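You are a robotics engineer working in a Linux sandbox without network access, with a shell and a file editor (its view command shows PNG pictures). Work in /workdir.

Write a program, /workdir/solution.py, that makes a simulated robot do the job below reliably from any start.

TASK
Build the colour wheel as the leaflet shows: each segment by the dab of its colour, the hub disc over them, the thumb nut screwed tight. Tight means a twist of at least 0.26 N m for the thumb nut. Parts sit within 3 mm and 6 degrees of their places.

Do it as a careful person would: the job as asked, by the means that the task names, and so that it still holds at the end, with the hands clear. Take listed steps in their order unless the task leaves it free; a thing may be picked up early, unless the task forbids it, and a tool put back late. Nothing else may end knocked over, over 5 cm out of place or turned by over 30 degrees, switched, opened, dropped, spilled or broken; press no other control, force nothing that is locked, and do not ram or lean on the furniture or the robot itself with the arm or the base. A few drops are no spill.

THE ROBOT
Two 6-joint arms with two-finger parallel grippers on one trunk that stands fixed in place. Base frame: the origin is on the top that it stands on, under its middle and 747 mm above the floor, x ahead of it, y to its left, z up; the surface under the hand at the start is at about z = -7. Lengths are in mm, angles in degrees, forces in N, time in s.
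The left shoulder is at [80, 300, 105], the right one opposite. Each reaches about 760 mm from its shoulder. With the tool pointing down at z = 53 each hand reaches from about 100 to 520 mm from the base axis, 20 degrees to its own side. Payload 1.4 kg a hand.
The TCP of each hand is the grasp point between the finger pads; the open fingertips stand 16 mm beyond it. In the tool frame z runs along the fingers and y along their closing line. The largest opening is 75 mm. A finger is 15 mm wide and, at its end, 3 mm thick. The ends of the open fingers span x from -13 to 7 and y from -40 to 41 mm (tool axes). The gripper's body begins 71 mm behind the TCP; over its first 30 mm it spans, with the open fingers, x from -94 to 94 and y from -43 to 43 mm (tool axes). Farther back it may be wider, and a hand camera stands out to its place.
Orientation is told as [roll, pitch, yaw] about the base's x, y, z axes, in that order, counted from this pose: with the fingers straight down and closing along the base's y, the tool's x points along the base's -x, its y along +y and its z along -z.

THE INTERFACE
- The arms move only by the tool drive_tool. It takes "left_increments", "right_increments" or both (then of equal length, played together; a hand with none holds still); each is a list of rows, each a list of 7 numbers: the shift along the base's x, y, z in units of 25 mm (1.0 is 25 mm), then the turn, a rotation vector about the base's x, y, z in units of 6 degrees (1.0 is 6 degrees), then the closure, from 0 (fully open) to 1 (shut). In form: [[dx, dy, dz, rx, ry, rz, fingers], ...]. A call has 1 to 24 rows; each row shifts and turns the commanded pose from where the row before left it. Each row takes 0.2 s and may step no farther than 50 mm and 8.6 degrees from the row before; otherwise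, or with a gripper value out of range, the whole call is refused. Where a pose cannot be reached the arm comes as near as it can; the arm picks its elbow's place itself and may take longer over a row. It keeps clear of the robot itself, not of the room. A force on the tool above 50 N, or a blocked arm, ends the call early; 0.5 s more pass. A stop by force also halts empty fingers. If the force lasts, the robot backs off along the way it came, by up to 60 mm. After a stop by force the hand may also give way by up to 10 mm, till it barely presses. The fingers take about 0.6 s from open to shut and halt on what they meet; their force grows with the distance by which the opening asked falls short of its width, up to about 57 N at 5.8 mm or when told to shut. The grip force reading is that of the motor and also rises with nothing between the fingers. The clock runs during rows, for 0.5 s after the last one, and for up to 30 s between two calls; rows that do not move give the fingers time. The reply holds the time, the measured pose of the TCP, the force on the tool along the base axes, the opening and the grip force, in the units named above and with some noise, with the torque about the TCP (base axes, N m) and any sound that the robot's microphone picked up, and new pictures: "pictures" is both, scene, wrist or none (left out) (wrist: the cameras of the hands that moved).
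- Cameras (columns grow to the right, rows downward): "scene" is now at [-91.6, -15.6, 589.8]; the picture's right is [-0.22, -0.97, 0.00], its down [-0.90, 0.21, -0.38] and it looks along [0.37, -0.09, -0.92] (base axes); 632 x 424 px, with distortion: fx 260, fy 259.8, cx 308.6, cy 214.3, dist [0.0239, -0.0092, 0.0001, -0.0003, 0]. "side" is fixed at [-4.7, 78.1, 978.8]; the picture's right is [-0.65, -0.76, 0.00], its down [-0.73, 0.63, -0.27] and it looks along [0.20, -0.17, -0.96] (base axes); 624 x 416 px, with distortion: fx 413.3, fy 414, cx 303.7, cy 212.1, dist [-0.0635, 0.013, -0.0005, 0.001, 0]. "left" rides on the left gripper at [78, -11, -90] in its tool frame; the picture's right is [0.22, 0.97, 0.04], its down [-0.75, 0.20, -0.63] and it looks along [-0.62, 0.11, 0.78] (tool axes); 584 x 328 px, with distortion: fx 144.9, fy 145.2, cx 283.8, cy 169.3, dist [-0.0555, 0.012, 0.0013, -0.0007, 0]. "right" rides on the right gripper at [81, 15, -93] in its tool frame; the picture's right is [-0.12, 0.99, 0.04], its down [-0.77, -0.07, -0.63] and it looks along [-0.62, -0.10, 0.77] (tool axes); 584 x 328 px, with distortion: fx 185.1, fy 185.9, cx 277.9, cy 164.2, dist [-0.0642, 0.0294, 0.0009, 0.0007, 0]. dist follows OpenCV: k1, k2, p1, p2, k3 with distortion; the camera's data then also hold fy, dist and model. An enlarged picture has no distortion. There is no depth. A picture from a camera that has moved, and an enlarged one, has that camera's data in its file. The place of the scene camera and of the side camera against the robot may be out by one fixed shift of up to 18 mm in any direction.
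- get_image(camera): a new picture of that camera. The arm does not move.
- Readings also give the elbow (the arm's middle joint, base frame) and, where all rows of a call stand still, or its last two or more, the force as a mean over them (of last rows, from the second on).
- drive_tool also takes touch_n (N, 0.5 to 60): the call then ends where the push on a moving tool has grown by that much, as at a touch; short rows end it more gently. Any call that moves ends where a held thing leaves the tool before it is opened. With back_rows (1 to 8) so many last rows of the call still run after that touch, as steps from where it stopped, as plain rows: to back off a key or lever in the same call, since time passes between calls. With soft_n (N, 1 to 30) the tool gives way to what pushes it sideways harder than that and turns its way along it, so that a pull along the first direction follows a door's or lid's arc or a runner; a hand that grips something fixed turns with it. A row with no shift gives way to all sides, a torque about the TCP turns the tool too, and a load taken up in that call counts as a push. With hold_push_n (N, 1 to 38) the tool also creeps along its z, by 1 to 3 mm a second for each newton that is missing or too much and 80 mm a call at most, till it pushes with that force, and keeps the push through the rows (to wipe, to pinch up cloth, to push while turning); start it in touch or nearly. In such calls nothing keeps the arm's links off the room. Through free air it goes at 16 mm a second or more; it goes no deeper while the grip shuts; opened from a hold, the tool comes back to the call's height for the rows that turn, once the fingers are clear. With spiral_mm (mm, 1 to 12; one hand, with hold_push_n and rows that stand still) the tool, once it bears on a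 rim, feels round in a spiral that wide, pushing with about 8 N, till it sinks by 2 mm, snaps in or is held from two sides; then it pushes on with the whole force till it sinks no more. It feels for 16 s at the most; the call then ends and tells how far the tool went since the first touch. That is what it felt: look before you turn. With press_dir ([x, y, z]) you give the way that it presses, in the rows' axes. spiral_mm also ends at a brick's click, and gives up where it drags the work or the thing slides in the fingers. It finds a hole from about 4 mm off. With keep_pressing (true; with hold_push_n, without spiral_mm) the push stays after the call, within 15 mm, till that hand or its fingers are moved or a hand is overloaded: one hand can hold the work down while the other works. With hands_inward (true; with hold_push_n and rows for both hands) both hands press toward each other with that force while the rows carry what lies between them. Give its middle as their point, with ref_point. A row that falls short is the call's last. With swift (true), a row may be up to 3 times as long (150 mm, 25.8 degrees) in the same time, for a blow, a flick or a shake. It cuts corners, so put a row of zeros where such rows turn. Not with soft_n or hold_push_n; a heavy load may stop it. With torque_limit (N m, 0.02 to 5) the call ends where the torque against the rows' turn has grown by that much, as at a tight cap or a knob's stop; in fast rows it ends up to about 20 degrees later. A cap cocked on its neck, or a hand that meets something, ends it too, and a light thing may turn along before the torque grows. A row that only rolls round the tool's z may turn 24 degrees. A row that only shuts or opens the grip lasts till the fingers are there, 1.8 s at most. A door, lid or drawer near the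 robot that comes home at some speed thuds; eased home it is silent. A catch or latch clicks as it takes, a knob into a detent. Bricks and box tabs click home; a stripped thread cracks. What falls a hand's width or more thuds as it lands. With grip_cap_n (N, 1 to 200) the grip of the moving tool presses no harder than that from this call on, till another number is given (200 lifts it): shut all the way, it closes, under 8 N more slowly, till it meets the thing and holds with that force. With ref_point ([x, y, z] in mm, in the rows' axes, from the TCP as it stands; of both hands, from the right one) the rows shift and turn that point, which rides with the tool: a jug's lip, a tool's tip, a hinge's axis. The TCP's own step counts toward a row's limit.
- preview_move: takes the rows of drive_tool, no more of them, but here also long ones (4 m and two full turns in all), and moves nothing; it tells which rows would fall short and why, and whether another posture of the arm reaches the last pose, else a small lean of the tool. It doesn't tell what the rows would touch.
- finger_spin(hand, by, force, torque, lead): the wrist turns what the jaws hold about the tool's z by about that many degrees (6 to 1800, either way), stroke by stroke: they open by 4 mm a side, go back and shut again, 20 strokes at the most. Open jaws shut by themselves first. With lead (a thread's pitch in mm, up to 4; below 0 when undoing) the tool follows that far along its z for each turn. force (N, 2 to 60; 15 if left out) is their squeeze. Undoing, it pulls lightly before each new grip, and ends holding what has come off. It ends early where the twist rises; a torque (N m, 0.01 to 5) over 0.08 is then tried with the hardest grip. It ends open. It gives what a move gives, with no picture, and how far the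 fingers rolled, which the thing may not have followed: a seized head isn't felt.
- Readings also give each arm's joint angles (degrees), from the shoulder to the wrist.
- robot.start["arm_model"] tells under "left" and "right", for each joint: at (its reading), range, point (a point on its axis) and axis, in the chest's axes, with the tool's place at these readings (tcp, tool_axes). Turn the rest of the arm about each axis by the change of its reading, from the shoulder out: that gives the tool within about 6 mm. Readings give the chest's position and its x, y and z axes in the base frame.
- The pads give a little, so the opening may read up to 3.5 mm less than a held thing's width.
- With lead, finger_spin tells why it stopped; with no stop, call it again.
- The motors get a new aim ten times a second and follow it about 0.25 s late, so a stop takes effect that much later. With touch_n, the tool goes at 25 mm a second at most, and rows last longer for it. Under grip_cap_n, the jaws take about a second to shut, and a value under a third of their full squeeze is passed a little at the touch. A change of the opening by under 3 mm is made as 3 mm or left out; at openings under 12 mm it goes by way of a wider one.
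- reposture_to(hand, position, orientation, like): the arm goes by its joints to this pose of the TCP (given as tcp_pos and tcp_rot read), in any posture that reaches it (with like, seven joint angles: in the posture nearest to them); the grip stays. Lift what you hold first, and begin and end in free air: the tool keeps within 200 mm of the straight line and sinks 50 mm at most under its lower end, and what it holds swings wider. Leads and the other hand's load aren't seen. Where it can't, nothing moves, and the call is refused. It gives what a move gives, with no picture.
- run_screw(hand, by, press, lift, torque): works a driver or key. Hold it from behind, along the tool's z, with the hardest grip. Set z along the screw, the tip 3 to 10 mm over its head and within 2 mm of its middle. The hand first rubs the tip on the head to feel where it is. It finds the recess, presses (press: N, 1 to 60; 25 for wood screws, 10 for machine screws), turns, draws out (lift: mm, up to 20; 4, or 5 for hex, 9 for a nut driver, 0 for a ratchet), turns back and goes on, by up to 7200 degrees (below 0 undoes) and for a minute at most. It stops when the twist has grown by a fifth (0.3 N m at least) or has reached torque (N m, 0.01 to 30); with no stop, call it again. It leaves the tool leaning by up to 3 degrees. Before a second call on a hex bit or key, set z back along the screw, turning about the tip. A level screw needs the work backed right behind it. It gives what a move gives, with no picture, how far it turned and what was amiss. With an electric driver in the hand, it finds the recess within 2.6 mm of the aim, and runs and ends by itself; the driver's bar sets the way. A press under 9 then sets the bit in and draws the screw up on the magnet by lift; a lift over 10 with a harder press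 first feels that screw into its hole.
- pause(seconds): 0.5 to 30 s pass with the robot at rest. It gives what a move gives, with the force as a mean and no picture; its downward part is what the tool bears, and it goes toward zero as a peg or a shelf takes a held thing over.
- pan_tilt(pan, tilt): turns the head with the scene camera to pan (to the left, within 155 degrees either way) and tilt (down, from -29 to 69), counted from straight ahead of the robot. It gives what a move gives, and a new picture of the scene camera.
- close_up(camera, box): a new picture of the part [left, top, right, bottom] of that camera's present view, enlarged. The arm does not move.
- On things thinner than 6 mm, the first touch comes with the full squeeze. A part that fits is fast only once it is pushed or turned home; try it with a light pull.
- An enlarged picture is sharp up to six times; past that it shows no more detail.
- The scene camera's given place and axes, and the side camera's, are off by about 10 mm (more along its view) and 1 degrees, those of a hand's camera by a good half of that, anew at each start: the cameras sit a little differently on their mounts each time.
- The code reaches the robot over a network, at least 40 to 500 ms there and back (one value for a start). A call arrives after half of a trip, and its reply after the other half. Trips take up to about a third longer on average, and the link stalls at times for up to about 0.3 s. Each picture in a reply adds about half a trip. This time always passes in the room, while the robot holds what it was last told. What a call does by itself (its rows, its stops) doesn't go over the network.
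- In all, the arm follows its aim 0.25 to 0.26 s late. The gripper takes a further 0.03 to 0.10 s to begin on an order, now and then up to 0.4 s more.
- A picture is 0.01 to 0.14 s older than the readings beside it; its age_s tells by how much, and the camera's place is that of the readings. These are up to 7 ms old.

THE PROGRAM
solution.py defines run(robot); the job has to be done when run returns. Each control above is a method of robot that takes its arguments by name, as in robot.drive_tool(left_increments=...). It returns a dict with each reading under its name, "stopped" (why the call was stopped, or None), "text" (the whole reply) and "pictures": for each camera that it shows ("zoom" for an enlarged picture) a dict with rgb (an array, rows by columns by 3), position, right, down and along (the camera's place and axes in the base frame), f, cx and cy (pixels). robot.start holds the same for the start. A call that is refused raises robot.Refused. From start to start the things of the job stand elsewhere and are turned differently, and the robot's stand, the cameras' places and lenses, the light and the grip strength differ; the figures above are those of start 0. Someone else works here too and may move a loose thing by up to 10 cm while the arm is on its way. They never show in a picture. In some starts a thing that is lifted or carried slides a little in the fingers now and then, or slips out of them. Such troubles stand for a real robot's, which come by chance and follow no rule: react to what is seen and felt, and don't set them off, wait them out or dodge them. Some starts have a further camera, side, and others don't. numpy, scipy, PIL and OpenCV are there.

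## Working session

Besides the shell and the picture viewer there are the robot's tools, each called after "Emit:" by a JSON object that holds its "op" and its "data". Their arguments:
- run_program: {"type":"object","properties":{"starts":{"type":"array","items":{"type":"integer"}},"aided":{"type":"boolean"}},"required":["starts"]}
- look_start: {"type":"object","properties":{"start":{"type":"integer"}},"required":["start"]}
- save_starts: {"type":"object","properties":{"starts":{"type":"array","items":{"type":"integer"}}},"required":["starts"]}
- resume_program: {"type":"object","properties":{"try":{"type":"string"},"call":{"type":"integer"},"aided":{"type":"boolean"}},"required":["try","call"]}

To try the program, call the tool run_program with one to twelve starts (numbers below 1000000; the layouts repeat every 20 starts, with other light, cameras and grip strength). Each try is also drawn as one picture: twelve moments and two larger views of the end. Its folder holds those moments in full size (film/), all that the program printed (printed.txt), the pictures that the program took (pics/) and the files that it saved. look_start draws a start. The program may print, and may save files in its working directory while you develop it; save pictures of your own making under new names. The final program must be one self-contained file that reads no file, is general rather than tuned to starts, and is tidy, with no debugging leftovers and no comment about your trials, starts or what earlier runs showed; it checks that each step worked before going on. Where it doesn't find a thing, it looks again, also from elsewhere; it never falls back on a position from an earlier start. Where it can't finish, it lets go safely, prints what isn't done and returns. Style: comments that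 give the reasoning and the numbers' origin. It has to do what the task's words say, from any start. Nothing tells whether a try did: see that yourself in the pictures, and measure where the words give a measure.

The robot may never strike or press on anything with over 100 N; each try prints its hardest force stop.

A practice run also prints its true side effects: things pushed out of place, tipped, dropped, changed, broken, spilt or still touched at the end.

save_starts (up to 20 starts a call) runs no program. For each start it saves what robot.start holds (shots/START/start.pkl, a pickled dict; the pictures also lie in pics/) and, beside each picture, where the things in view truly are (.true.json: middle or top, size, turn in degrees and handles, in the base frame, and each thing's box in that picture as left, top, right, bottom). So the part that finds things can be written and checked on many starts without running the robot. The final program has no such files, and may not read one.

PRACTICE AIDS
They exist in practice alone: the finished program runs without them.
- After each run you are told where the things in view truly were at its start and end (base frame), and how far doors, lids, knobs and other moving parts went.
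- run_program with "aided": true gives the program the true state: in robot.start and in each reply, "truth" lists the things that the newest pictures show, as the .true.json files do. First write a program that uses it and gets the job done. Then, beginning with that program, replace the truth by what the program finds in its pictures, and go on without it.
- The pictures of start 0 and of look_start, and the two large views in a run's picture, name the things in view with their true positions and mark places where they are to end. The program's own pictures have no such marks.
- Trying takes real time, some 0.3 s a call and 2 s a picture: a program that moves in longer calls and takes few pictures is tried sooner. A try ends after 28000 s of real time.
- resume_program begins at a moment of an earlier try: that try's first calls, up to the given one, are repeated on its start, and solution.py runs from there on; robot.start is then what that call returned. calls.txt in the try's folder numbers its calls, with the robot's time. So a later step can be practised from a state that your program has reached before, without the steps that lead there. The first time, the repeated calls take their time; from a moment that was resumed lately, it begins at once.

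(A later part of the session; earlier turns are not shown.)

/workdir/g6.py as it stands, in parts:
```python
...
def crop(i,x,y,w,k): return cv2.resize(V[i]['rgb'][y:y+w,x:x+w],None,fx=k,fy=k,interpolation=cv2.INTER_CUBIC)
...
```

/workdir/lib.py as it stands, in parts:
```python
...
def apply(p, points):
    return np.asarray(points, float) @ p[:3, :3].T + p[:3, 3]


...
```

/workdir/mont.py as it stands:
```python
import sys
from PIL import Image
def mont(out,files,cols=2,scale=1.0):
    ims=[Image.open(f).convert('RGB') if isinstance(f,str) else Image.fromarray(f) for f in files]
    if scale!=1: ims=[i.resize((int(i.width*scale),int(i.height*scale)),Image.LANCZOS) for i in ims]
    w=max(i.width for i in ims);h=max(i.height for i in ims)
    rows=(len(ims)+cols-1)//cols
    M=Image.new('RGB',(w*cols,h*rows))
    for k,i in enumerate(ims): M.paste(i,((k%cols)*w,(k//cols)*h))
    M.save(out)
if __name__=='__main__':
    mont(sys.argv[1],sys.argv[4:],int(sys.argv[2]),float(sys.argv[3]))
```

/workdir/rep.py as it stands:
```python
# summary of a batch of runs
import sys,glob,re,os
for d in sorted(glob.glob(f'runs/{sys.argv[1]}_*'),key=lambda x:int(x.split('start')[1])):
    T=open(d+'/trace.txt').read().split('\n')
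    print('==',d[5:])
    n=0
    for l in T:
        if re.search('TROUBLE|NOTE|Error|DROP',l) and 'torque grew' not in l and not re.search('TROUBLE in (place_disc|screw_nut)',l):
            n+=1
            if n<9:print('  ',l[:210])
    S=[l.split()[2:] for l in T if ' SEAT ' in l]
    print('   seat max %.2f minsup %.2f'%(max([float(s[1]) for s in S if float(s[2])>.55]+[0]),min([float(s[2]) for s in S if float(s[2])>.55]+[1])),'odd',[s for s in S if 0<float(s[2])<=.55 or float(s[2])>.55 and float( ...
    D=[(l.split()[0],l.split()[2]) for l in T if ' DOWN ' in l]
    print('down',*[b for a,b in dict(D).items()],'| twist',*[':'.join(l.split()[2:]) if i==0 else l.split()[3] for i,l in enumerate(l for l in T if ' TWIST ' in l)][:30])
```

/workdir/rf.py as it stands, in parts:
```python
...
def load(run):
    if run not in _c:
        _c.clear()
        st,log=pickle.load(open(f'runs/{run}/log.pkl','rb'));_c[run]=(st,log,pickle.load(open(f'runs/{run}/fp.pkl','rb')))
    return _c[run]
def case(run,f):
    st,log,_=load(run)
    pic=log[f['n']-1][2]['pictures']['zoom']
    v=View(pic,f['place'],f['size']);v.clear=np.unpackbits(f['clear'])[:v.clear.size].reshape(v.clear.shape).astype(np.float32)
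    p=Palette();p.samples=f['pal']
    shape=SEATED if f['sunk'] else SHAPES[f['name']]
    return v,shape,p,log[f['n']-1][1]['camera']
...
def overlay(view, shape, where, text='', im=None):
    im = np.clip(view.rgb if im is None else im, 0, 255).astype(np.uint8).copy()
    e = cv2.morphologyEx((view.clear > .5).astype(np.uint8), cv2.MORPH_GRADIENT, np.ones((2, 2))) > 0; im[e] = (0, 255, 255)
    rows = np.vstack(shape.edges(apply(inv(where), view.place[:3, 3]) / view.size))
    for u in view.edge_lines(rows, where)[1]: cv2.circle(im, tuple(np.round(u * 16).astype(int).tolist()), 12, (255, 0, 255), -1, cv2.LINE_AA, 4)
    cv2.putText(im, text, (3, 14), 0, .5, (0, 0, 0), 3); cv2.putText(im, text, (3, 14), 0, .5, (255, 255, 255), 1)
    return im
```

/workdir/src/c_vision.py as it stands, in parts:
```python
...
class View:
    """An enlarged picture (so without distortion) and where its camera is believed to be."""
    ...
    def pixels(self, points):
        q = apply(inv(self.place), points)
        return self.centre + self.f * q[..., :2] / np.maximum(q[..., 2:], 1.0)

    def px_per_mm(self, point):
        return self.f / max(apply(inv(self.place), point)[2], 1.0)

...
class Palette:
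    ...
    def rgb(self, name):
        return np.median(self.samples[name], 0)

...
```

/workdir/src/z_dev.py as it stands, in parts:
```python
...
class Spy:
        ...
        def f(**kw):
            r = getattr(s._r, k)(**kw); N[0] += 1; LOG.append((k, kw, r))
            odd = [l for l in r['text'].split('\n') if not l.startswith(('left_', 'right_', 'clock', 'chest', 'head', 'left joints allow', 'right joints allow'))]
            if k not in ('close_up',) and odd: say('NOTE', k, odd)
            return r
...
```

Emit:
{"op": "run_program", "data": {"starts": [6,10,17,3,7,8,11,14,15,25,32,36], "aided": true}}

```text
start 6: the program ran to its end; ended at 640 s after 406 calls; force stops 0; side effects: none; picture: runs/012_start6/film.png
truly, at the start (base frame, mm): red segment middle [371.0, 103.0, 26.0], turned -180.0 degrees; orange segment middle [201.0, -189.0, 26.0], turned 180.0 degrees; yellow segment middle [299.0, -223.0, 26.0], turned 91.0 degrees; green segment middle [300.0, 221.0, 26.0], turned -95.0 degrees; blue segment middle [235.0, 122.0, 26.0], turned 23.0 degrees; purple segment middle [203.0, -282.0, 26.0], turned -115.0 degrees; hub disc middle [402.0, 196.0, 23.0], turned 146.0 degrees; thumb nut middle [331.0, -301.0, 22.0], turned -133.0 degrees; colour wheel leaflet middle [568.0, -159.0, 120.0], turned -99.0 degrees; round wax brush middle [645.0, 161.0, 72.0], turned -18.0 degrees; colour wheel work board middle [293.0, -42.0, 9.0], turned -97.0 degrees; colour wheel frame middle [265.0, -38.0, 36.0], turned -97.0 degrees
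truly, at the end (base frame, mm): red segment middle [310.0, -45.0, 43.0], turned -98.0 degrees; orange segment middle [282.0, -80.0, 43.0], turned -158.0 degrees; yellow segment middle [238.0, -74.0, 43.0], turned 142.0 degrees; green segment middle [221.0, -32.0, 43.0], turned 82.0 degrees; blue segment middle [249.0, 3.0, 43.0], turned 22.0 degrees; purple segment middle [293.0, -3.0, 43.0], turned -38.0 degrees; hub disc middle [265.0, -38.0, 45.0], turned 105.0 degrees; thumb nut middle [265.0, -38.0, 59.0], turned 177.0 degrees; colour wheel frame middle [265.0, -38.0, 36.0], turned -98.0 degrees; colour wheel work board middle [293.0, -42.0, 9.0], turned -97.0 degrees; colour wheel leaflet middle [568.0, -159.0, 120.0], turned -99.0 degrees
Looking again: the nut is not to be made out in the hand.
Looking again: the nut doesn't go onto the stud.

start 10: the program ran to its end; ended at 656 s after 332 calls; force stops 0; side effects: none; picture: runs/012_start10/film.png
truly, at the start (base frame, mm): red segment middle [266.0, 239.0, 31.0], turned -141.0 degrees; orange segment middle [340.0, 143.0, 31.0], turned -102.0 degrees; yellow segment middle [339.0, -194.0, 31.0], turned -137.0 degrees; green segment middle [203.0, -200.0, 31.0], turned -103.0 degrees; blue segment middle [244.0, -287.0, 31.0], turned 70.0 degrees; purple segment middle [218.0, 166.0, 31.0], turned 176.0 degrees; hub disc middle [382.0, 232.0, 28.0], turned -49.0 degrees; thumb nut middle [354.0, -291.0, 26.0], turned 127.0 degrees; white paint pot middle [597.0, -315.0, 62.0], turned 67.0 degrees; colour wheel work board middle [294.0, -18.0, 13.0], turned -92.0 degrees; colour wheel frame middle [265.0, -17.0, 41.0], turned -92.0 degrees; colour wheel leaflet middle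 [582.0, 27.0, 120.0], turned -88.0 degrees; teal t-shirt middle [526.0, -696.0, 33.0], its own corners (two of the hem, then the upper outer ends) [[447.0, -698.0, 3.0], [520.0, -692.0, 3.0], [572.0, -796.0, 2.0], [474.0, -618.0, 2.0]], the middle of its top edge [609.0, -722.0, 6.0], 20% lying open; wash basket middle [523.0, -706.0, 38.0], turned -92.0 degrees
truly, at the end (base frame, mm): red segment middle [310.0, -20.0, 48.0], turned -93.0 degrees; orange segment middle [286.0, -58.0, 48.0], turned -153.0 degrees; yellow segment middle [239.0, -56.0, 48.0], turned 147.0 degrees; green segment middle [220.0, -15.0, 48.0], turned 87.0 degrees; blue segment middle [244.0, 23.0, 48.0], turned 27.0 degrees; purple segment middle [290.0, 21.0, 48.0], turned -33.0 degrees; hub disc middle [265.0, -17.0, 50.0], turned -92.0 degrees; thumb nut middle [265.0, -17.0, 64.0], turned 1.0 degrees; colour wheel frame middle [265.0, -17.0, 41.0], turned -93.0 degrees; white paint pot middle [597.0, -315.0, 62.0], turned 67.0 degrees; colour wheel work board middle [294.0, -18.0, 13.0], turned -92.0 degrees

start 17: the program ran to its end; ended at 621 s after 434 calls; force stops 0; side effects: none; picture: runs/012_start17/film.png
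truly, at the start (base frame, mm): red segment middle [366.0, -276.0, 29.0], turned 78.0 degrees; orange segment middle [328.0, 129.0, 29.0], turned -82.0 degrees; yellow segment middle [247.0, 218.0, 29.0], turned -125.0 degrees; green segment middle [247.0, -249.0, 29.0], turned -141.0 degrees; blue segment middle [218.0, 106.0, 29.0], turned 56.0 degrees; purple segment middle [309.0, -357.0, 29.0], turned -57.0 degrees; hub disc middle [388.0, 193.0, 25.0], turned 21.0 degrees; thumb nut middle [430.0, -302.0, 24.0], turned 19.0 degrees; colour wheel work board middle [323.0, -71.0, 11.0], turned -86.0 degrees; colour wheel frame middle [293.0, -73.0, 39.0], turned -86.0 degrees; teal paint pot middle [279.0, -562.0, 59.0], turned -81.0 degrees; colour wheel leaflet middle [594.0, 24.0, 118.0], turned -87.0 degrees
truly, at the end (base frame, mm): red segment middle [341.0, -70.0, 46.0], turned -86.0 degrees; orange segment middle [321.0, -112.0, 46.0], turned -146.0 degrees; yellow segment middle [273.0, -115.0, 46.0], turned 154.0 degrees; green segment middle [248.0, -76.0, 46.0], turned 94.0 degrees; blue segment middle [269.0, -33.0, 46.0], turned 34.0 degrees; purple segment middle [315.0, -31.0, 46.0], turned -26.0 degrees; hub disc middle [294.0, -73.0, 48.0], turned -101.0 degrees; thumb nut middle [307.0, -134.0, 53.0], turned 80.0 degrees; teal paint pot middle [279.0, -562.0, 59.0], turned -81.0 degrees; colour wheel frame middle [294.0, -73.0, 39.0], turned -86.0 degrees; colour wheel work board middle [323.0, -71.0, 11.0], turned -86.0 degrees
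Looking again: the nut doesn't go onto the stud.
Looking again: the nut is no longer where it was.
Looking again: the nut is not between the fingers.
Looking again: the nut is no longer where it was.
Looking again: the nut is no longer where it was.
Looking again: the nut is no longer where it was.
Looking again: the nut is no longer where it was.
Stopped: the nut doesn't come to sit in its place. Not done: nut

start 3: the program ran to its end; ended at 548 s after 375 calls; force stops 0; side effects: none; picture: runs/012_start3/film.png
truly, at the start (base frame, mm): red segment middle [329.0, -270.0, 32.0], turned -128.0 degrees; orange segment middle [307.0, 210.0, 32.0], turned 3.0 degrees; yellow segment middle [373.0, 147.0, 32.0], turned 92.0 degrees; green segment middle [293.0, -201.0, 32.0], turned 38.0 degrees; blue segment middle [237.0, 150.0, 32.0], turned -16.0 degrees; purple segment middle [381.0, -191.0, 32.0], turned -129.0 degrees; hub disc middle [407.0, 221.0, 29.0], turned -89.0 degrees; thumb nut middle [430.0, -258.0, 28.0], turned -45.0 degrees; colour wheel frame middle [316.0, -33.0, 42.0], turned -86.0 degrees; colour wheel work board middle [344.0, -31.0, 15.0], turned -86.0 degrees; colour wheel leaflet middle [612.0, 41.0, 128.0], turned -82.0 degrees
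truly, at the end (base frame, mm): red segment middle [361.0, -30.0, 49.0], turned -87.0 degrees; orange segment middle [340.0, -70.0, 49.0], turned -147.0 degrees; yellow segment middle [296.0, -72.0, 49.0], turned 153.0 degrees; green segment middle [272.0, -34.0, 49.0], turned 93.0 degrees; blue segment middle [292.0, 6.0, 49.0], turned 32.0 degrees; purple segment middle [337.0, 7.0, 49.0], turned -27.0 degrees; hub disc middle [316.0, -32.0, 51.0], turned -55.0 degrees; thumb nut middle [316.0, -33.0, 65.0], turned 35.0 degrees; colour wheel frame middle [316.0, -33.0, 42.0], turned -87.0 degrees; colour wheel work board middle [344.0, -31.0, 15.0], turned -86.0 degrees

start 7: the program ran to its end; ended at 579 s after 327 calls; force stops 0; side effects: none; picture: runs/012_start7/film.png
truly, at the start (base frame, mm): red segment middle [239.0, -154.0, 30.0], turned 93.0 degrees; orange segment middle [372.0, -166.0, 30.0], turned -167.0 degrees; yellow segment middle [361.0, 195.0, 30.0], turned 141.0 degrees; green segment middle [225.0, 205.0, 30.0], turned 177.0 degrees; blue segment middle [245.0, 286.0, 30.0], turned -6.0 degrees; purple segment middle [282.0, -266.0, 30.0], turned -67.0 degrees; hub disc middle [381.0, 287.0, 26.0], turned -39.0 degrees; thumb nut middle [423.0, -219.0, 25.0], turned 13.0 degrees; colour wheel work board middle [315.0, 23.0, 12.0], turned -86.0 degrees; colour wheel frame middle [286.0, 21.0, 40.0], turned -86.0 degrees; colour wheel leaflet middle [597.0, 48.0, 118.0], turned -93.0 degrees; round wax brush middle [108.0, 497.0, 74.0], turned 127.0 degrees; teal t-shirt middle [611.0, -629.0, 32.0], its own corners (two of the hem, then the upper outer ends) [[533.0, -639.0, 1.0], [604.0, -626.0, 1.0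], [667.0, -725.0, 1.0], [552.0, -556.0, 1.0]], the middle of its top edge [697.0, -647.0, 5.0], 20% lying open; wash basket middle [609.0, -639.0, 38.0], turned -86.0 degrees
truly, at the end (base frame, mm): red segment middle [333.0, 24.0, 47.0], turned -88.0 degrees; orange segment middle [311.0, -18.0, 47.0], turned -147.0 degrees; yellow segment middle [264.0, -20.0, 47.0], turned 153.0 degrees; green segment middle [239.0, 19.0, 47.0], turned 93.0 degrees; blue segment middle [260.0, 61.0, 47.0], turned 32.0 degrees; purple segment middle [308.0, 63.0, 47.0], turned -28.0 degrees; hub disc middle [286.0, 21.0, 49.0], turned -86.0 degrees; thumb nut middle [286.0, 21.0, 63.0], turned -101.0 degrees; round wax brush middle [108.0, 497.0, 74.0], turned 127.0 degrees; colour wheel frame middle [286.0, 21.0, 40.0], turned -87.0 degrees; colour wheel work board middle [315.0, 23.0, 12.0], turned -86.0 degrees; folded teal t-shirt middle [189.0, -726.0, 26.0], turned -85.0 degrees; folded teal t-shirt middle [198.0, -722.0, 5.0], turned -88.0 degrees
Looking again: the red is no longer where it was.

start 8: the program ran to its end; ended at 550 s after 372 calls; force stops 0; side effects: none; picture: runs/012_start8/film.png
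truly, at the start (base frame, mm): red segment middle [294.0, 300.0, 32.0], turned -56.0 degrees; orange segment middle [224.0, 238.0, 32.0], turned -89.0 degrees; yellow segment middle [356.0, 220.0, 32.0], turned 99.0 degrees; green segment middle [240.0, -235.0, 32.0], turned -39.0 degrees; blue segment middle [193.0, -102.0, 32.0], turned -153.0 degrees; purple segment middle [330.0, -145.0, 32.0], turned 69.0 degrees; hub disc middle [411.0, 286.0, 29.0], turned -158.0 degrees; thumb nut middle [324.0, -202.0, 27.0], turned 117.0 degrees; round wax brush middle [567.0, -340.0, 77.0], turned 141.0 degrees; teal paint pot middle [654.0, 348.0, 64.0], turned 91.0 degrees; colour wheel work board middle [302.0, 43.0, 14.0], turned -96.0 degrees; colour wheel frame middle [273.0, 46.0, 42.0], turned -96.0 degrees; colour wheel leaflet middle [576.0, 4.0, 123.0], turned -91.0 degrees; teal t-shirt middle [479.0, -651.0, 35.0], its own corners (two of the hem, then the upper outer ends) [[399.0, -647.0, 4.0], [472.0, -647.0, 4.0], [517.0, -755.0, 4.0], [433.0, -569.0, 4.0]], the middle of its top edge [559.0, -683.0, 8.0], 20% lying open; wash basket middle [475.0, -660.0, 42.0], turned -96.0 degrees
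truly, at the end (base frame, mm): red segment middle [319.0, 41.0, 49.0], turned -98.0 degrees; orange segment middle [290.0, 5.0, 49.0], turned -158.0 degrees; yellow segment middle [245.0, 11.0, 49.0], turned 142.0 degrees; green segment middle [227.0, 53.0, 49.0], turned 82.0 degrees; blue segment middle [256.0, 90.0, 49.0], turned 22.0 degrees; purple segment middle [301.0, 83.0, 49.0], turned -38.0 degrees; hub disc middle [273.0, 47.0, 51.0], turned 155.0 degrees; thumb nut middle [273.0, 46.0, 65.0], turned 173.0 degrees; colour wheel frame middle [273.0, 46.0, 42.0], turned -98.0 degrees; round wax brush middle [567.0, -340.0, 77.0], turned 141.0 degrees; colour wheel work board middle [302.0, 43.0, 14.0], turned -96.0 degrees; folded teal t-shirt middle [45.0, -673.0, 29.0], turned -95.0 degrees; folded teal t-shirt middle [56.0, -670.0, 8.0], turned -98.0 degrees
Looking again: the red is no longer where it was.

start 11: the program ran to its end; ended at 483 s after 343 calls; force stops 1, the hardest at 72 N; side effects: none; picture: runs/012_start11/film.png
truly, at the start (base frame, mm): red segment middle [371.0, 180.0, 34.0], turned -155.0 degrees; orange segment middle [215.0, -184.0, 34.0], turned -178.0 degrees; yellow segment middle [293.0, 293.0, 34.0], turned -137.0 degrees; green segment middle [247.0, 183.0, 34.0], turned 91.0 degrees; blue segment middle [266.0, -265.0, 34.0], turned -10.0 degrees; purple segment middle [323.0, -186.0, 34.0], turned -108.0 degrees; hub disc middle [421.0, 254.0, 30.0], turned 8.0 degrees; thumb nut middle [383.0, -243.0, 29.0], turned -38.0 degrees; teal paint pot middle [300.0, -456.0, 64.0], turned -150.0 degrees; round wax brush middle [155.0, -466.0, 78.0], turned -19.0 degrees; colour wheel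 work board middle [318.0, -2.0, 15.0], turned -94.0 degrees; colour wheel frame middle [289.0, 0.0, 44.0], turned -94.0 degrees; colour wheel leaflet middle [614.0, 25.0, 121.0], turned -95.0 degrees; teal t-shirt middle [524.0, -689.0, 34.0], its own corners (two of the hem, then the upper outer ends) [[445.0, -688.0, 4.0], [517.0, -685.0, 4.0], [566.0, -791.0, 4.0], [475.0, -608.0, 4.0]], the middle of its top edge [606.0, -717.0, 8.0], 20% lying open; wash basket middle [520.0, -698.0, 37.0], turned -94.0 degrees
truly, at the end (base frame, mm): red segment middle [337.0, -3.0, 52.0], turned -94.0 degrees; orange segment middle [310.0, -42.0, 52.0], turned -154.0 degrees; yellow segment middle [264.0, -39.0, 52.0], turned 146.0 degrees; green segment middle [243.0, 4.0, 52.0], turned 86.0 degrees; blue segment middle [269.0, 43.0, 52.0], turned 26.0 degrees; purple segment middle [316.0, 40.0, 52.0], turned -34.0 degrees; hub disc middle [290.0, 0.0, 54.0], turned -43.0 degrees; thumb nut middle [277.0, 11.0, 71.0], turned -44.0 degrees; teal paint pot middle [300.0, -456.0, 64.0], turned -150.0 degrees; round wax brush middle [155.0, -466.0, 78.0], turned -19.0 degrees; colour wheel frame middle [290.0, 0.0, 44.0], turned -94.0 degrees; colour wheel work board middle [319.0, -2.0, 15.0], turned -94.0 degrees; folded teal t-shirt middle [92.0, -728.0, 29.0], turned -93.0 degrees; folded teal t-shirt middle [102.0, -724.0, 8.0], turned -95.0 degrees
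Looking again: the nut doesn't go onto the stud.
Looking again: the nut is not between the fingers.
Looking again: the nut is no longer where it was.
Looking again: the nut is no longer where it was.
Looking again: stopped in row 18 (left hand): the force on the tool passed its limit at 72 N (the readings are from after the stop); the commanded pose is now the measured one.
Looking again: the nut is no longer where it was.
Looking again: the nut is no longer where it was.
Stopped: the nut doesn't come to sit in its place. Not done: nut

start 14: the program ran to its end; ended at 544 s after 311 calls; force stops 0; side effects: none; picture: runs/012_start14/film.png
truly, at the start (base frame, mm): red segment middle [383.0, 146.0, 34.0], turned -107.0 degrees; orange segment middle [227.0, -194.0, 34.0], turned -95.0 degrees; yellow segment middle [266.0, 236.0, 34.0], turned -59.0 degrees; green segment middle [353.0, -223.0, 34.0], turned -59.0 degrees; blue segment middle [257.0, -313.0, 34.0], turned -55.0 degrees; purple segment middle [207.0, 169.0, 34.0], turned -158.0 degrees; hub disc middle [415.0, 232.0, 30.0], turned -167.0 degrees; thumb nut middle [391.0, -293.0, 29.0], turned -63.0 degrees; round wax brush middle [523.0, 408.0, 77.0], turned -9.0 degrees; teal paint pot middle [312.0, 492.0, 64.0], turned -91.0 degrees; colour wheel work board middle [315.0, -24.0, 15.0], turned -93.0 degrees; colour wheel frame middle [285.0, -22.0, 44.0], turned -93.0 degrees; colour wheel leaflet middle [618.0, 80.0, 127.0], turned -88.0 degrees; white paint pot middle [95.0, -544.0, 64.0], turned 119.0 degrees; teal t-shirt middle [527.0, -709.0, 35.0], its own corners (two of the hem, then the upper outer ends) [[448.0, -708.0, 5.0], [521.0, -704.0, 5.0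], [571.0, -810.0, 4.0], [477.0, -629.0, 4.0]], the middle of its top edge [610.0, -736.0, 8.0], 20% lying open; wash basket middle [524.0, -718.0, 44.0], turned -93.0 degrees
truly, at the end (base frame, mm): red segment middle [332.0, -26.0, 51.0], turned -95.0 degrees; orange segment middle [305.0, -64.0, 51.0], turned -155.0 degrees; yellow segment middle [259.0, -61.0, 51.0], turned 145.0 degrees; green segment middle [239.0, -19.0, 51.0], turned 85.0 degrees; blue segment middle [265.0, 20.0, 51.0], turned 25.0 degrees; purple segment middle [312.0, 17.0, 51.0], turned -35.0 degrees; hub disc middle [285.0, -22.0, 53.0], turned -164.0 degrees; thumb nut middle [285.0, -22.0, 67.0], turned 40.0 degrees; teal paint pot middle [312.0, 492.0, 64.0], turned -91.0 degrees; white paint pot middle [95.0, -544.0, 64.0], turned 119.0 degrees; round wax brush middle [523.0, 408.0, 77.0], turned -9.0 degrees; colour wheel frame middle [285.0, -22.0, 44.0], turned -95.0 degrees; colour wheel work board middle [315.0, -24.0, 15.0], turned -93.0 degrees

start 15: the program ran to its end; ended at 541 s after 351 calls; force stops 0; side effects: none; picture: runs/012_start15/film.png
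truly, at the start (base frame, mm): red segment middle [216.0, -224.0, 30.0], turned 96.0 degrees; orange segment middle [264.0, -312.0, 30.0], turned -174.0 degrees; yellow segment middle [299.0, 252.0, 30.0], turned -126.0 degrees; green segment middle [219.0, 164.0, 30.0], turned -165.0 degrees; blue segment middle [347.0, 127.0, 30.0], turned -140.0 degrees; purple segment middle [348.0, -195.0, 30.0], turned -60.0 degrees; hub disc middle [409.0, 218.0, 26.0], turned 80.0 degrees; thumb nut middle [363.0, -308.0, 25.0], turned 91.0 degrees; water cup middle [240.0, 446.0, 46.0], turned 65.0 degrees; colour wheel work board middle [313.0, -33.0, 12.0], turned -93.0 degrees; colour wheel frame middle [284.0, -32.0, 40.0], turned -93.0 degrees; round wax brush middle [702.0, 289.0, 74.0], turned 141.0 degrees; colour wheel leaflet middle [614.0, -71.0, 126.0], turned -95.0 degrees; teal t-shirt middle [529.0, -717.0, 32.0], its own corners (two of the hem, then the upper outer ends) [[450.0, -717.0, 1.0], [522.0, -713.0, 1.0], [573.0, -818.0, 1.0], [478.0, -637.0, 1.0]], the middle of its top edge [611.0, -744.0, 5.0], 20% lying open
truly, at the end (base frame, mm): red segment middle [329.0, -35.0, 47.0], turned -94.0 degrees; orange segment middle [304.0, -73.0, 47.0], turned -154.0 degrees; yellow segment middle [258.0, -70.0, 47.0], turned 146.0 degrees; green segment middle [238.0, -28.0, 47.0], turned 86.0 degrees; blue segment middle [264.0, 11.0, 47.0], turned 26.0 degrees; purple segment middle [310.0, 6.0, 47.0], turned -34.0 degrees; hub disc middle [284.0, -31.0, 49.0], turned 53.0 degrees; thumb nut middle [284.0, -32.0, 63.0], turned 58.0 degrees; water cup middle [240.0, 446.0, 46.0], turned 65.0 degrees; colour wheel frame middle [284.0, -32.0, 40.0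], turned -94.0 degrees; colour wheel work board middle [313.0, -33.0, 12.0], turned -93.0 degrees

start 25: the program ran to its end; ended at 566 s after 304 calls; force stops 0; side effects: none; picture: runs/012_start25/film.png
truly, at the start (base frame, mm): red segment middle [227.0, 201.0, 30.0], turned -107.0 degrees; orange segment middle [359.0, 160.0, 30.0], turned -116.0 degrees; yellow segment middle [259.0, 279.0, 30.0], turned -161.0 degrees; green segment middle [359.0, -133.0, 30.0], turned -133.0 degrees; blue segment middle [313.0, -231.0, 30.0], turned 122.0 degrees; purple segment middle [239.0, -159.0, 30.0], turned -44.0 degrees; hub disc middle [389.0, 258.0, 27.0], turned -87.0 degrees; thumb nut middle [398.0, -205.0, 25.0], turned -137.0 degrees; water cup middle [667.0, 349.0, 48.0], turned 96.0 degrees; colour wheel work board middle [321.0, 9.0, 13.0], turned -87.0 degrees; colour wheel frame middle [293.0, 8.0, 40.0], turned -87.0 degrees; colour wheel leaflet middle [603.0, 31.0, 123.0], turned -97.0 degrees; teal t-shirt middle [603.0, -650.0, 34.0], its own corners (two of the hem, then the upper outer ends) [[525.0, -658.0, 3.0], [596.0, -647.0, 3.0], [657.0, -746.0, 3.0], [545.0, -576.0, 3.0]], the middle of its top edge [688.0, -669.0, 7.0], 20% lying open; wash basket middle [601.0, -660.0, 40.0], turned -87.0 degrees
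truly, at the end (base frame, mm): red segment middle [336.0, 10.0, 47.0], turned -88.0 degrees; orange segment middle [317.0, -30.0, 47.0], turned -148.0 degrees; yellow segment middle [272.0, -31.0, 47.0], turned 152.0 degrees; green segment middle [248.0, 7.0, 47.0], turned 92.0 degrees; blue segment middle [269.0, 46.0, 47.0], turned 32.0 degrees; purple segment middle [314.0, 48.0, 47.0], turned -28.0 degrees; hub disc middle [292.0, 9.0, 49.0], turned -128.0 degrees; thumb nut middle [292.0, 8.0, 62.0], turned -63.0 degrees; colour wheel frame middle [292.0, 8.0, 40.0], turned -88.0 degrees; colour wheel work board middle [321.0, 9.0, 13.0], turned -87.0 degrees

start 32: the program ran to its end; ended at 525 s after 300 calls; force stops 0; side effects: none; picture: runs/012_start32/film.png
truly, at the start (base frame, mm): red segment middle [328.0, 253.0, 30.0], turned 94.0 degrees; orange segment middle [380.0, 147.0, 30.0], turned -78.0 degrees; yellow segment middle [231.0, -152.0, 30.0], turned -150.0 degrees; green segment middle [263.0, -258.0, 30.0], turned -138.0 degrees; blue segment middle [357.0, -170.0, 30.0], turned 31.0 degrees; purple segment middle [279.0, 166.0, 30.0], turned -5.0 degrees; hub disc middle [430.0, 237.0, 27.0], turned 129.0 degrees; thumb nut middle [365.0, -269.0, 26.0], turned 130.0 degrees; water cup middle [409.0, -467.0, 47.0], turned -146.0 degrees; colour wheel leaflet middle [601.0, -96.0, 122.0], turned -87.0 degrees; colour wheel work board middle [328.0, -8.0, 13.0], turned -95.0 degrees; colour wheel frame middle [300.0, -5.0, 41.0], turned -95.0 degrees; teal t-shirt middle [525.0, -697.0, 33.0], its own corners (two of the hem, then the upper outer ends) [[446.0, -695.0, 2.0], [519.0, -693.0, 2.0], [566.0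, -799.0, 2.0], [477.0, -616.0, 2.0]], the middle of its top edge [607.0, -726.0, 6.0], 20% lying open; wash basket middle [522.0, -706.0, 38.0], turned -95.0 degrees
truly, at the end (base frame, mm): red segment middle [345.0, -8.0, 47.0], turned -95.0 degrees; orange segment middle [321.0, -46.0, 47.0], turned -155.0 degrees; yellow segment middle [274.0, -42.0, 47.0], turned 145.0 degrees; green segment middle [256.0, -1.0, 47.0], turned 85.0 degrees; blue segment middle [281.0, 36.0, 47.0], turned 25.0 degrees; purple segment middle [326.0, 32.0, 47.0], turned -35.0 degrees; hub disc middle [300.0, -4.0, 50.0], turned 111.0 degrees; thumb nut middle [294.0, 15.0, 67.0], turned -46.0 degrees; water cup middle [409.0, -467.0, 47.0], turned -146.0 degrees; colour wheel frame middle [300.0, -4.0, 41.0], turned -95.0 degrees; colour wheel work board middle [328.0, -8.0, 13.0], turned -95.0 degrees
Looking again: the nut is not between the fingers.
Looking again: the nut is no longer where it was.
Looking again: the nut is no longer where it was.
Looking again: the nut is no longer where it was.
Looking again: the nut is no longer where it was.
Looking again: the nut is no longer where it was.
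Looking again: the nut is no longer where it was.
Stopped: the nut doesn't come to sit in its place. Not done: nut

start 36: the program ran to its end; ended at 721 s after 388 calls; force stops 0; side effects: none; picture: runs/012_start36/film.png
truly, at the start (base frame, mm): red segment middle [376.0, 113.0, 32.0], turned 50.0 degrees; orange segment middle [315.0, 256.0, 32.0], turned 118.0 degrees; yellow segment middle [336.0, -213.0, 32.0], turned -103.0 degrees; green segment middle [222.0, -179.0, 32.0], turned 75.0 degrees; blue segment middle [250.0, 173.0, 32.0], turned 85.0 degrees; purple segment middle [265.0, -268.0, 32.0], turned 75.0 degrees; hub disc middle [425.0, 213.0, 29.0], turned -142.0 degrees; thumb nut middle [341.0, -282.0, 28.0], turned -146.0 degrees; round wax brush middle [496.0, 411.0, 78.0], turned -88.0 degrees; colour wheel leaflet middle [609.0, -125.0, 128.0], turned -95.0 degrees; white paint pot middle [612.0, -499.0, 64.0], turned -70.0 degrees; colour wheel work board middle [317.0, -26.0, 15.0], turned -96.0 degrees; colour wheel frame middle [289.0, -23.0, 42.0], turned -96.0 degrees; water cup middle [78.0, -512.0, 49.0], turned -177.0 degrees; teal t-shirt middle [493.0, -721.0, 35.0], its own corners (two of the hem, then the upper outer ends) [[414.0, -717.0, 5.0], [487.0, -717.0, 5.0], [531.0, -825.0, 4.0], [448.0, -638.0, 4.0]], the middle of its top edge [574.0, -753.0, 8.0], 20% lying open
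truly, at the end (base frame, mm): red segment middle [335.0, -29.0, 49.0], turned -97.0 degrees; orange segment middle [307.0, -65.0, 49.0], turned -158.0 degrees; yellow segment middle [262.0, -59.0, 49.0], turned 142.0 degrees; green segment middle [245.0, -17.0, 49.0], turned 82.0 degrees; blue segment middle [272.0, 19.0, 49.0], turned 22.0 degrees; purple segment middle [318.0, 13.0, 49.0], turned -38.0 degrees; hub disc middle [290.0, -23.0, 51.0], turned -147.0 degrees; thumb nut middle [290.0, -23.0, 65.0], turned 13.0 degrees; water cup middle [78.0, -512.0, 49.0], turned -177.0 degrees; round wax brush middle [496.0, 411.0, 78.0], turned -88.0 degrees; colour wheel frame middle [290.0, -23.0, 42.0], turned -98.0 degrees; colour wheel work board middle [318.0, -26.0, 15.0], turned -96.0 degrees; white paint pot middle [612.0, -499.0, 64.0], turned -70.0 degrees
Looking again: the nut doesn't go onto the stud.
```

```bash
cd /workdir && python rep.py 012 | grep -v "no longer where" | cut -c1-330; awk '/screw_nut/{p=1} p{print}' runs/012_start11/trace.txt | grep -vE "release|park|is_seated|DOWN" | cut -c1-140 | head -32
```

```text
== 012_start3
   seat max 2.95 minsup 0.81 odd [['green', '2.95', '0.93']] down 0.8 0.9 2.6 0.5 0.4 0.4 0.5 -5.3 -4.5 | twist 1815:0.06 0.16 0.21 0.28 0.44 0.46
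== 012_start6
   [225] TROUBLE in onto_stud the nut is not to be made out in the hand
   [297] TROUBLE in onto_stud the nut doesn't go onto the stud
   seat max 1.19 minsup 0.91 odd [] down 0.4 0.8 0.1 1.1 0.2 1.5 -6.4 2.3 1.7 0.6 2.9 3.0 -1.6 2.5 2.2 -1.5 2.2 1.9 0.6 -4.6 | twist 2410:0.06 0.24 0.35 0.41 0.45
== 012_start7
   seat max 1.71 minsup 0.78 odd [] down 0.5 0.8 0.6 1.1 0.3 1.1 -6.2 -3.4 | twist 2784:0.13 0.23 0.37 0.47 0.54
== 012_start8
   seat max 1.80 minsup 0.81 odd [] down 0.2 0.3 0.9 0.4 0.3 0.6 -7.8 -6.8 | twist 1900:0.12 0.24 0.34 0.3 0.21 0.13 0.15 0.15 0.25 0.33 0.39 0.27 0.25
== 012_start10
   seat max 2.76 minsup 0.84 odd [['yellow', '2.76', '0.84']] down 0.3 0.3 -0.1 0.6 0.3 -1.6 0.1 -3.1 -5.4 | twist 2445:0.11 0.17 0.25 0.31 0.39 0.36 0.52
== 012_start11
   [266] TROUBLE in onto_stud the nut doesn't go onto the stud
   [326] NOTE drive_tool ['stops so far: 1, the hardest at 72 N', 'stopped in row 18 (left hand): the force on the tool passed its limit at 72 N (the readings are from after the stop); the commanded pose is now th
   [326] TROUBLE in grasp stopped in row 18 (left hand): the force on the tool passed its limit at 72 N (the readings are from after the stop); the commanded pose is now the measured one
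   [327] NOTE drive_tool ['stops so far: 1, the hardest at 72 N']
   [328] NOTE drive_tool ['stops so far: 1, the hardest at 72 N']
   [329] NOTE drive_tool ['stops so far: 1, the hardest at 72 N']
   seat max 1.25 minsup 0.83 odd [] down -0.0 0.9 0.8 -0.4 0.7 -0.6 -5.9 1.4 1.0 0.2 1.6 1.6 1.7 1.8 1.6 1.4 2.3 2.2 2.2 1.7 1.5 -3.3 | twist
== 012_start14
   seat max 2.13 minsup 0.83 odd [['yellow', '2.13', '0.93']] down 1.2 0.1 1.7 0.8 1.1 -0.1 -5.6 -5.9 | twist 2215:0.14 0.26 0.28 0.18 0.23 0.29 0.36 0.4 0.43 0.35 0.33 0.4 0.44
== 012_start15
   seat max 2.46 minsup 0.78 odd [['yellow', '2.46', '0.87'], ['yellow', '2.43', '0.87'], ['yellow', '2.26', '0.89'], ['yellow', '1.95', '0.91']] down -0.2 0.3 0.9 -0.2 0.7 1.0 0.4 0.2 0.2 -8.6 -7.1 | twist 1992:0.14 0.23 0.35 0.4 0.46 0.54
== 012_start17
   [333] TROUBLE in onto_stud the nut doesn't go onto the stud
   [434] TROUBLE in fit_part the nut doesn't come to sit in its place
   seat max 3.17 minsup 0.80 odd [['yellow', '2.38', '0.84'], ['green', '3.15', '0.94'], ['green', '3.17', '0.94']] down -0.3 0.6 0.2 0.3 0.7 0.2 0.2 0.7 0.6 0.7 -5.0 2.4 2.3 2.0 2.2 2.0 2.4 -2.4 -2.4 -2.3 2.6 2.4 2.5 2.5 2.5 1.8 2.5 2.3 2.1 -3.1 | twist
== 012_start25
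   seat max 1.47 minsup 0.79 odd [] down 0.3 -0.2 0.8 0.4 0.5 0.5 -5.0 -6.7 | twist 2230:0.05 0.08 0.18 0.16 0.18 0.3 0.31 0.3 0.16 0.24 0.43 0.34 0.34
== 012_start32
   [300] TROUBLE in fit_part the nut doesn't come to sit in its place
   seat max 1.29 minsup 0.76 odd [] down 0.7 1.0 1.2 0.8 0.9 0.7 -0.5 -0.2 -0.7 -7.7 -2.8 | twist
== 012_start36
   [268] TROUBLE in onto_stud the nut doesn't go onto the stud
   seat max 1.15 minsup 0.76 odd [] down 1.2 2.1 6.4 -0.5 0.2 -0.3 0.2 -6.4 2.3 2.3 2.2 2.6 2.6 2.7 2.8 2.6 2.1 3.0 2.8 2.8 -3.6 | twist 2542:0.13 0.21 0.25 0.37 0.36 0.36 0.43 0.43
[217] screw_nut nut right
[217] onto_stud nut right
[217] lift nut right
[218]    move r 2 [ 0.2  0.1 -5.6] [-0.2  0.5 -0.2] F [ 0.8 -0.4 -1.3] T [ 0 -4 -1] op 28.0 36.2 q46 [74.  2.] True
[219]    move r 1 [ 0.1 -1.5  4.5] [ 0.1  0.6 -0.6] F [-0.4 -0.2 -0.5] T [-3 -2  2] op 28.0 36.6 q46 [  75. -101.] True
[220]   part Nut 0.96 held [-1.7  1.2 12.9] from start [ 4.7  1.2 -0.3] [  0.  -27.7   0. ]
[220]   frame 1.00 [-0.2  0.3  0.5][0.1 0.  0.1]
[221]    move r 1 [-1.9  0.6 -1.1] [-0.9  0.7  0.5] F [ 1.2 -0.5 -1.6] T [-3  1  1] op 28.0 36.5 q46 [ 62. -89.] True
[222]   part Nut 0.96 held [-1.7  1.3 13. ] from start [-0.   0.1  0.1] [ 0. -0.  0.]
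[222]   frame 1.00 [-0.3  1.5  1.4][0.3 0.1 0.1]
[223]    move r 1 [ 0.7  0.6 -1. ] [-0.3 -0.2  0.2] F [-0.8  1.4  0.3] T [0 3 0] op 28.0 36.6 q46 [ 60. -89.] True
[224]    move r 1 [ 0.2  0.2 -0.5] [-0.2  0.  -0.2] F [0.  1.8 0. ] T [-6  2 -2] op 28.0 36.7 q46 [ 60. -88.] True
[225]    move r 1 [ 0.6 -0.2 -0.2] [ 0.1  0.1 -0.1] F [ 1.1  3.4 -0.6] T [-1  3  1] op 28.0 36.9 q46 [ 60. -89.] True
[226]    move r 1 [-0.2  0.4 -0.2] [ 0.2 -0.1  0.1] F [-0.3  1.2 -0.4] T [-3  7  0] op 28.0 36.3 q46 [ 60. -89.] True
[227]    move r 1 [0.4 0.1 9.4] [ 0.6 -0.9  0. ] F [-1.5  1.7  3.9] T [-7 10 -3] op 28.0 36.0 q46 [ 58. -88.] True
[228]    move r 11 [ 0.3 -0.3  9. ] [ 1.  -1.4  0. ] F [-0.4 -3.5  1.3] T [ 3  0 -4] op 28.0 36.9 q46 [ 57. -88.] True
[230]    move r 11 [-1.  -0.1  8.2] [ 0.8 -1.2  0.3] F [-1.2 -1.1  0.3] T [-3 -4 -1] op 28.0 36.7 q46 [ 58. -88.] True
[231]    move r 1 [ 0.3 -0.1 -6.1] [-0.2  0.4 -0.3] F [-0.3 -1.4 -2. ] T [ 1 -2 -2] op 28.0 36.5 q46 [ 62. -88.] True
[232]   part Nut 1.00 held [-1.7  1.4 13.1] from start [-0.   0.1  0.1] [ 0. -0.  0.]
[232]   frame 1.00 [0.6 0.5 1.1][ 0.2  0.1 -0. ]
[233]    move r 1 [0.7 0.6 2.9] [ 0.   0.3 -0.1] F [-1.1  0.1 -0.9] T [-1 -3 -1] op 28.0 35.9 q46 [ 61. -89.] True
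[234]   part Nut 1.00 held [-1.7  1.4 13.1] from start [-0.  0.  0.] [ 0. -0.  0.]
[234]   frame 1.00 [1.2 0.2 1.1][ 0.3  0.2 -0.1]
[235]    move r 1 [-1.5  0.3 -1.8] [-0.   0.2  0.2] F [ 0.5 -0.3 -0.3] T [-10   1   1] op 28.0 36.6 q46 [ 60. -89.] True
[236]    move r 1 [ 0.6 -0.6  0.3] [-0.   0.2 -0.1] F [-0.2  0.2 -0.2] T [ 2 -3 -1] op 28.0 36.4 q46 [ 60. -89.] True
[237]    move r 1 [-0.1 -0.3  9.6] [-0.1 -0.4 -0.1] F [-0.9  0.9  4.1] T [-4 12 -4] op 28.0 36.2 q46 [ 60. -88.] True
[238]    move r 11 [-0.1 -0.3  9.5] [ 0.  -0.7 -0.1] F [-0.2 -0.4  2.6] T [-5  5  1] op 28.0 36.4 q46 [ 59. -88.] True
[240]    move r 11 [0.3 0.8 9.6] [ 0.1 -1.5  0.4] F [-1.3 -0.8  1.8] T [-5 -3  1] op 28.0 36.0 q46 [ 58. -89.] True
[241]    move r 1 [ 0.9  0.1 -9.6] [-0.3  1.  -0.5] F [ 0.  -0.2 -0.4] T [-1 -4  2] op 28.0 35.9 q46 [ 62. -89.] True
[242]   part Nut 1.00 held [-1.7  1.4 13. ] from start [ 0.   0.  -0.1] [ 0.  -0.1  0. ]
[242]   frame 1.00 [1.7 0.2 1.2][ 0.2  0.1 -0.1]
[243]    move r 1 [ 0.1  0.5 -1.6] [-0.3  0.8 -0.2] F [0.1 0.6 0.5] T [0 1 2] op 28.0 36.8 q46 [ 61. -89.] True
```

```bash
cd /workdir && cat > crop.py <<'E'
# crop.py cols px run:n[:i][:r] ...  enlarged crops round the fitted part, raw (r) or with overlay
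from rf import *
from mont import mont
import sys
ims=[];px=int(sys.argv[2])
for a in sys.argv[3:]:
    run,n,*x=a.split(':');fs=[f for f in load(run)[2] if f['n']==int(n)];f=max(fs,key=lambda f:f['out'][1])
    v,sh,p,cam=case(run,f);w,s=f['out']
    c=v.pixels(apply(w,sh.middle));r=(24 if f['name']=='nut' else 55)*v.px_per_mm(apply(w,sh.middle));k=px/2/r
    M=np.array([[k,0,px/2-k*c[0]],[0,k,px/2-k*c[1]]])
    pic=load(run)[1][f['n']-1][2]['pictures']['zoom']
    v2=View(dict(rgb=cv2.warpAffine(np.asarray(pic['rgb']),M,(px,px),flags=cv2.INTER_CUBIC),f=v.f*k,cx=k*v.centre[0]+M[0,2],cy=k*v.centre[1]+M[1,2]),v.place,v.size)
    ims.append(v2.rgb.astype(np.uint8) if 'r' in x else overlay(v2,sh,w,f'{a[9:]} {s:.2f}'))
mont('/tmp/a.png',ims,int(sys.argv[1]),1)
E
grep -E "part Nut" runs/012_start11/trace.txt | cut -c1-120 | awk 'NR<6 || NR>13' | head -22; rm /tmp/a.png; n=$(grep -E "part Nut" runs/012_start11/trace.txt | awk -F'[][]' '$2<217{k=$2}END{print k}'); python crop.py 4 340 012_start11:$n:r 012_start11:$n 012_start11:220:r 012_start11:220 010_start1:200:r 010_start1:200 010_start18:199:r 010_start18:199
```

```text
[207]   part Nut 0.00 [114.1 259.5  -8.5][-0.   0.9  3.9] from start [11.1  0.7 -8.5] [ 0.   0.9 -0.2]
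[207]   part Nut 0.52 [ 85.8 240.3  15.4][-7.  10.8  3.9] from start [ 1.6 -5.7 -5.1] [-6.6 11.1 -0.2]
[208]   part Nut 0.99 [ 112.1 -236.2   -1.7][0.  0.  4.3] from start [ 8.4 -5.2 -1.7] [0.  0.  0.2]
[210]   part Nut 0.98 [ 112.6 -235.8   -2. ][-0.   0.1  4.3] from start [ 0.6  0.4 -0.3] [-0.1  0.1  0. ]
[212]   part Nut 0.91 [ 113.2 -235.4   -2. ][-0.   0.1  4.3] from start [ 0.6  0.4 -0. ] [-0.  0.  0.]
[273]   part Nut 0.00 [112.7 259.3  -6.4][-0.3  0.8  4.3] from start [ 9.7 -0.2 -6.4] [-0.3  0.8  0.2]
[273]   part Nut 0.51 [ 85.6 241.9  14.1][-6.4 13.5  3.8] from start [ 2.1 -5.1 -6.5] [-5.9 13.7 -0.2]
[274]   part Nut 0.99 [ 112.9 -235.6   -1.6][0.  0.  4.2] from start [ 9.2 -4.7 -1.6] [0.  0.  0.1]
[276]   part Nut 1.00 [ 113.6 -235.6   -2.5][ 0.1 -0.1  4.2] from start [ 0.7 -0.  -0.9] [ 0.  -0.1  0. ]
[278]   part Nut 0.87 [ 113.9 -234.3   -2.4][ 0.1 -0.1  4.2] from start [0.4 1.3 0. ] [0. 0. 0.]
[284]   part Nut 1.00 held [-0.2  1.5 13.1] from start [ 5.   1.5 -2.4] [  0.  -24.4  -0. ]
[286]   part Nut 1.00 held [-0.2  1.5 13. ] from start [-0.   0.1 -0.1] [ 0.  -0.1  0. ]
[307]   part Nut 0.00 [113.5 259.2  -8.2][-0.2  0.9  4.2] from start [10.5 -0.3 -8.2] [-0.2  0.9  0.2]
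[307]   part Nut 0.53 [ 86.2 243.   15.6][-3.6  9.7  3.6] from start [ 1.9 -4.7 -4.8] [-3.3  9.8 -0.5]
[308]   part Nut 0.83 [ 48.4 -72.5  -1. ][ 0.  -0.   4.1] from start [-6.8  7.7 -1. ] [ 0. -0.  0.]
[310]   part Nut 0.26 [ 44.  -65.1   3.8][-0.1  0.   4.1] from start [-3.8  7.7  4.7] [-0.1  0.1  0. ]
[314]   part Nut 0.00 [113.6 259.6  -8.1][-0.2  0.5  4.3] from start [10.6  0.  -8.1] [-0.2  0.5  0.2]
[314]   part Nut 0.54 [ 86.5 243.2  15.1][-4.   9.7  3.6] from start [ 2.2 -4.4 -5.3] [-3.7  9.9 -0.4]
[315]   part Nut 0.83 [ 48.4 -72.5  -1. ][0.  0.  4.1] from start [-6.8  6.9 -1. ] [ 0. -0.  0.]
[317]   part Nut 0.30 [ 46.4 -73.8  -1.6][0.  0.  4.1] from start [-2.1 -1.2 -0.7] [-0.  0. -0.]
[321]   part Nut 0.00 [114.7 260.2  -9.3][-0.2  0.6  4.3] from start [11.7  0.6 -9.3] [-0.2  0.6  0.2]
[321]   part Nut 0.50 [ 88.1 243.6  14.1][-3.7  8.6  3.3] from start [ 3.5 -4.2 -6.2] [-3.4  8.7 -0.8]
```

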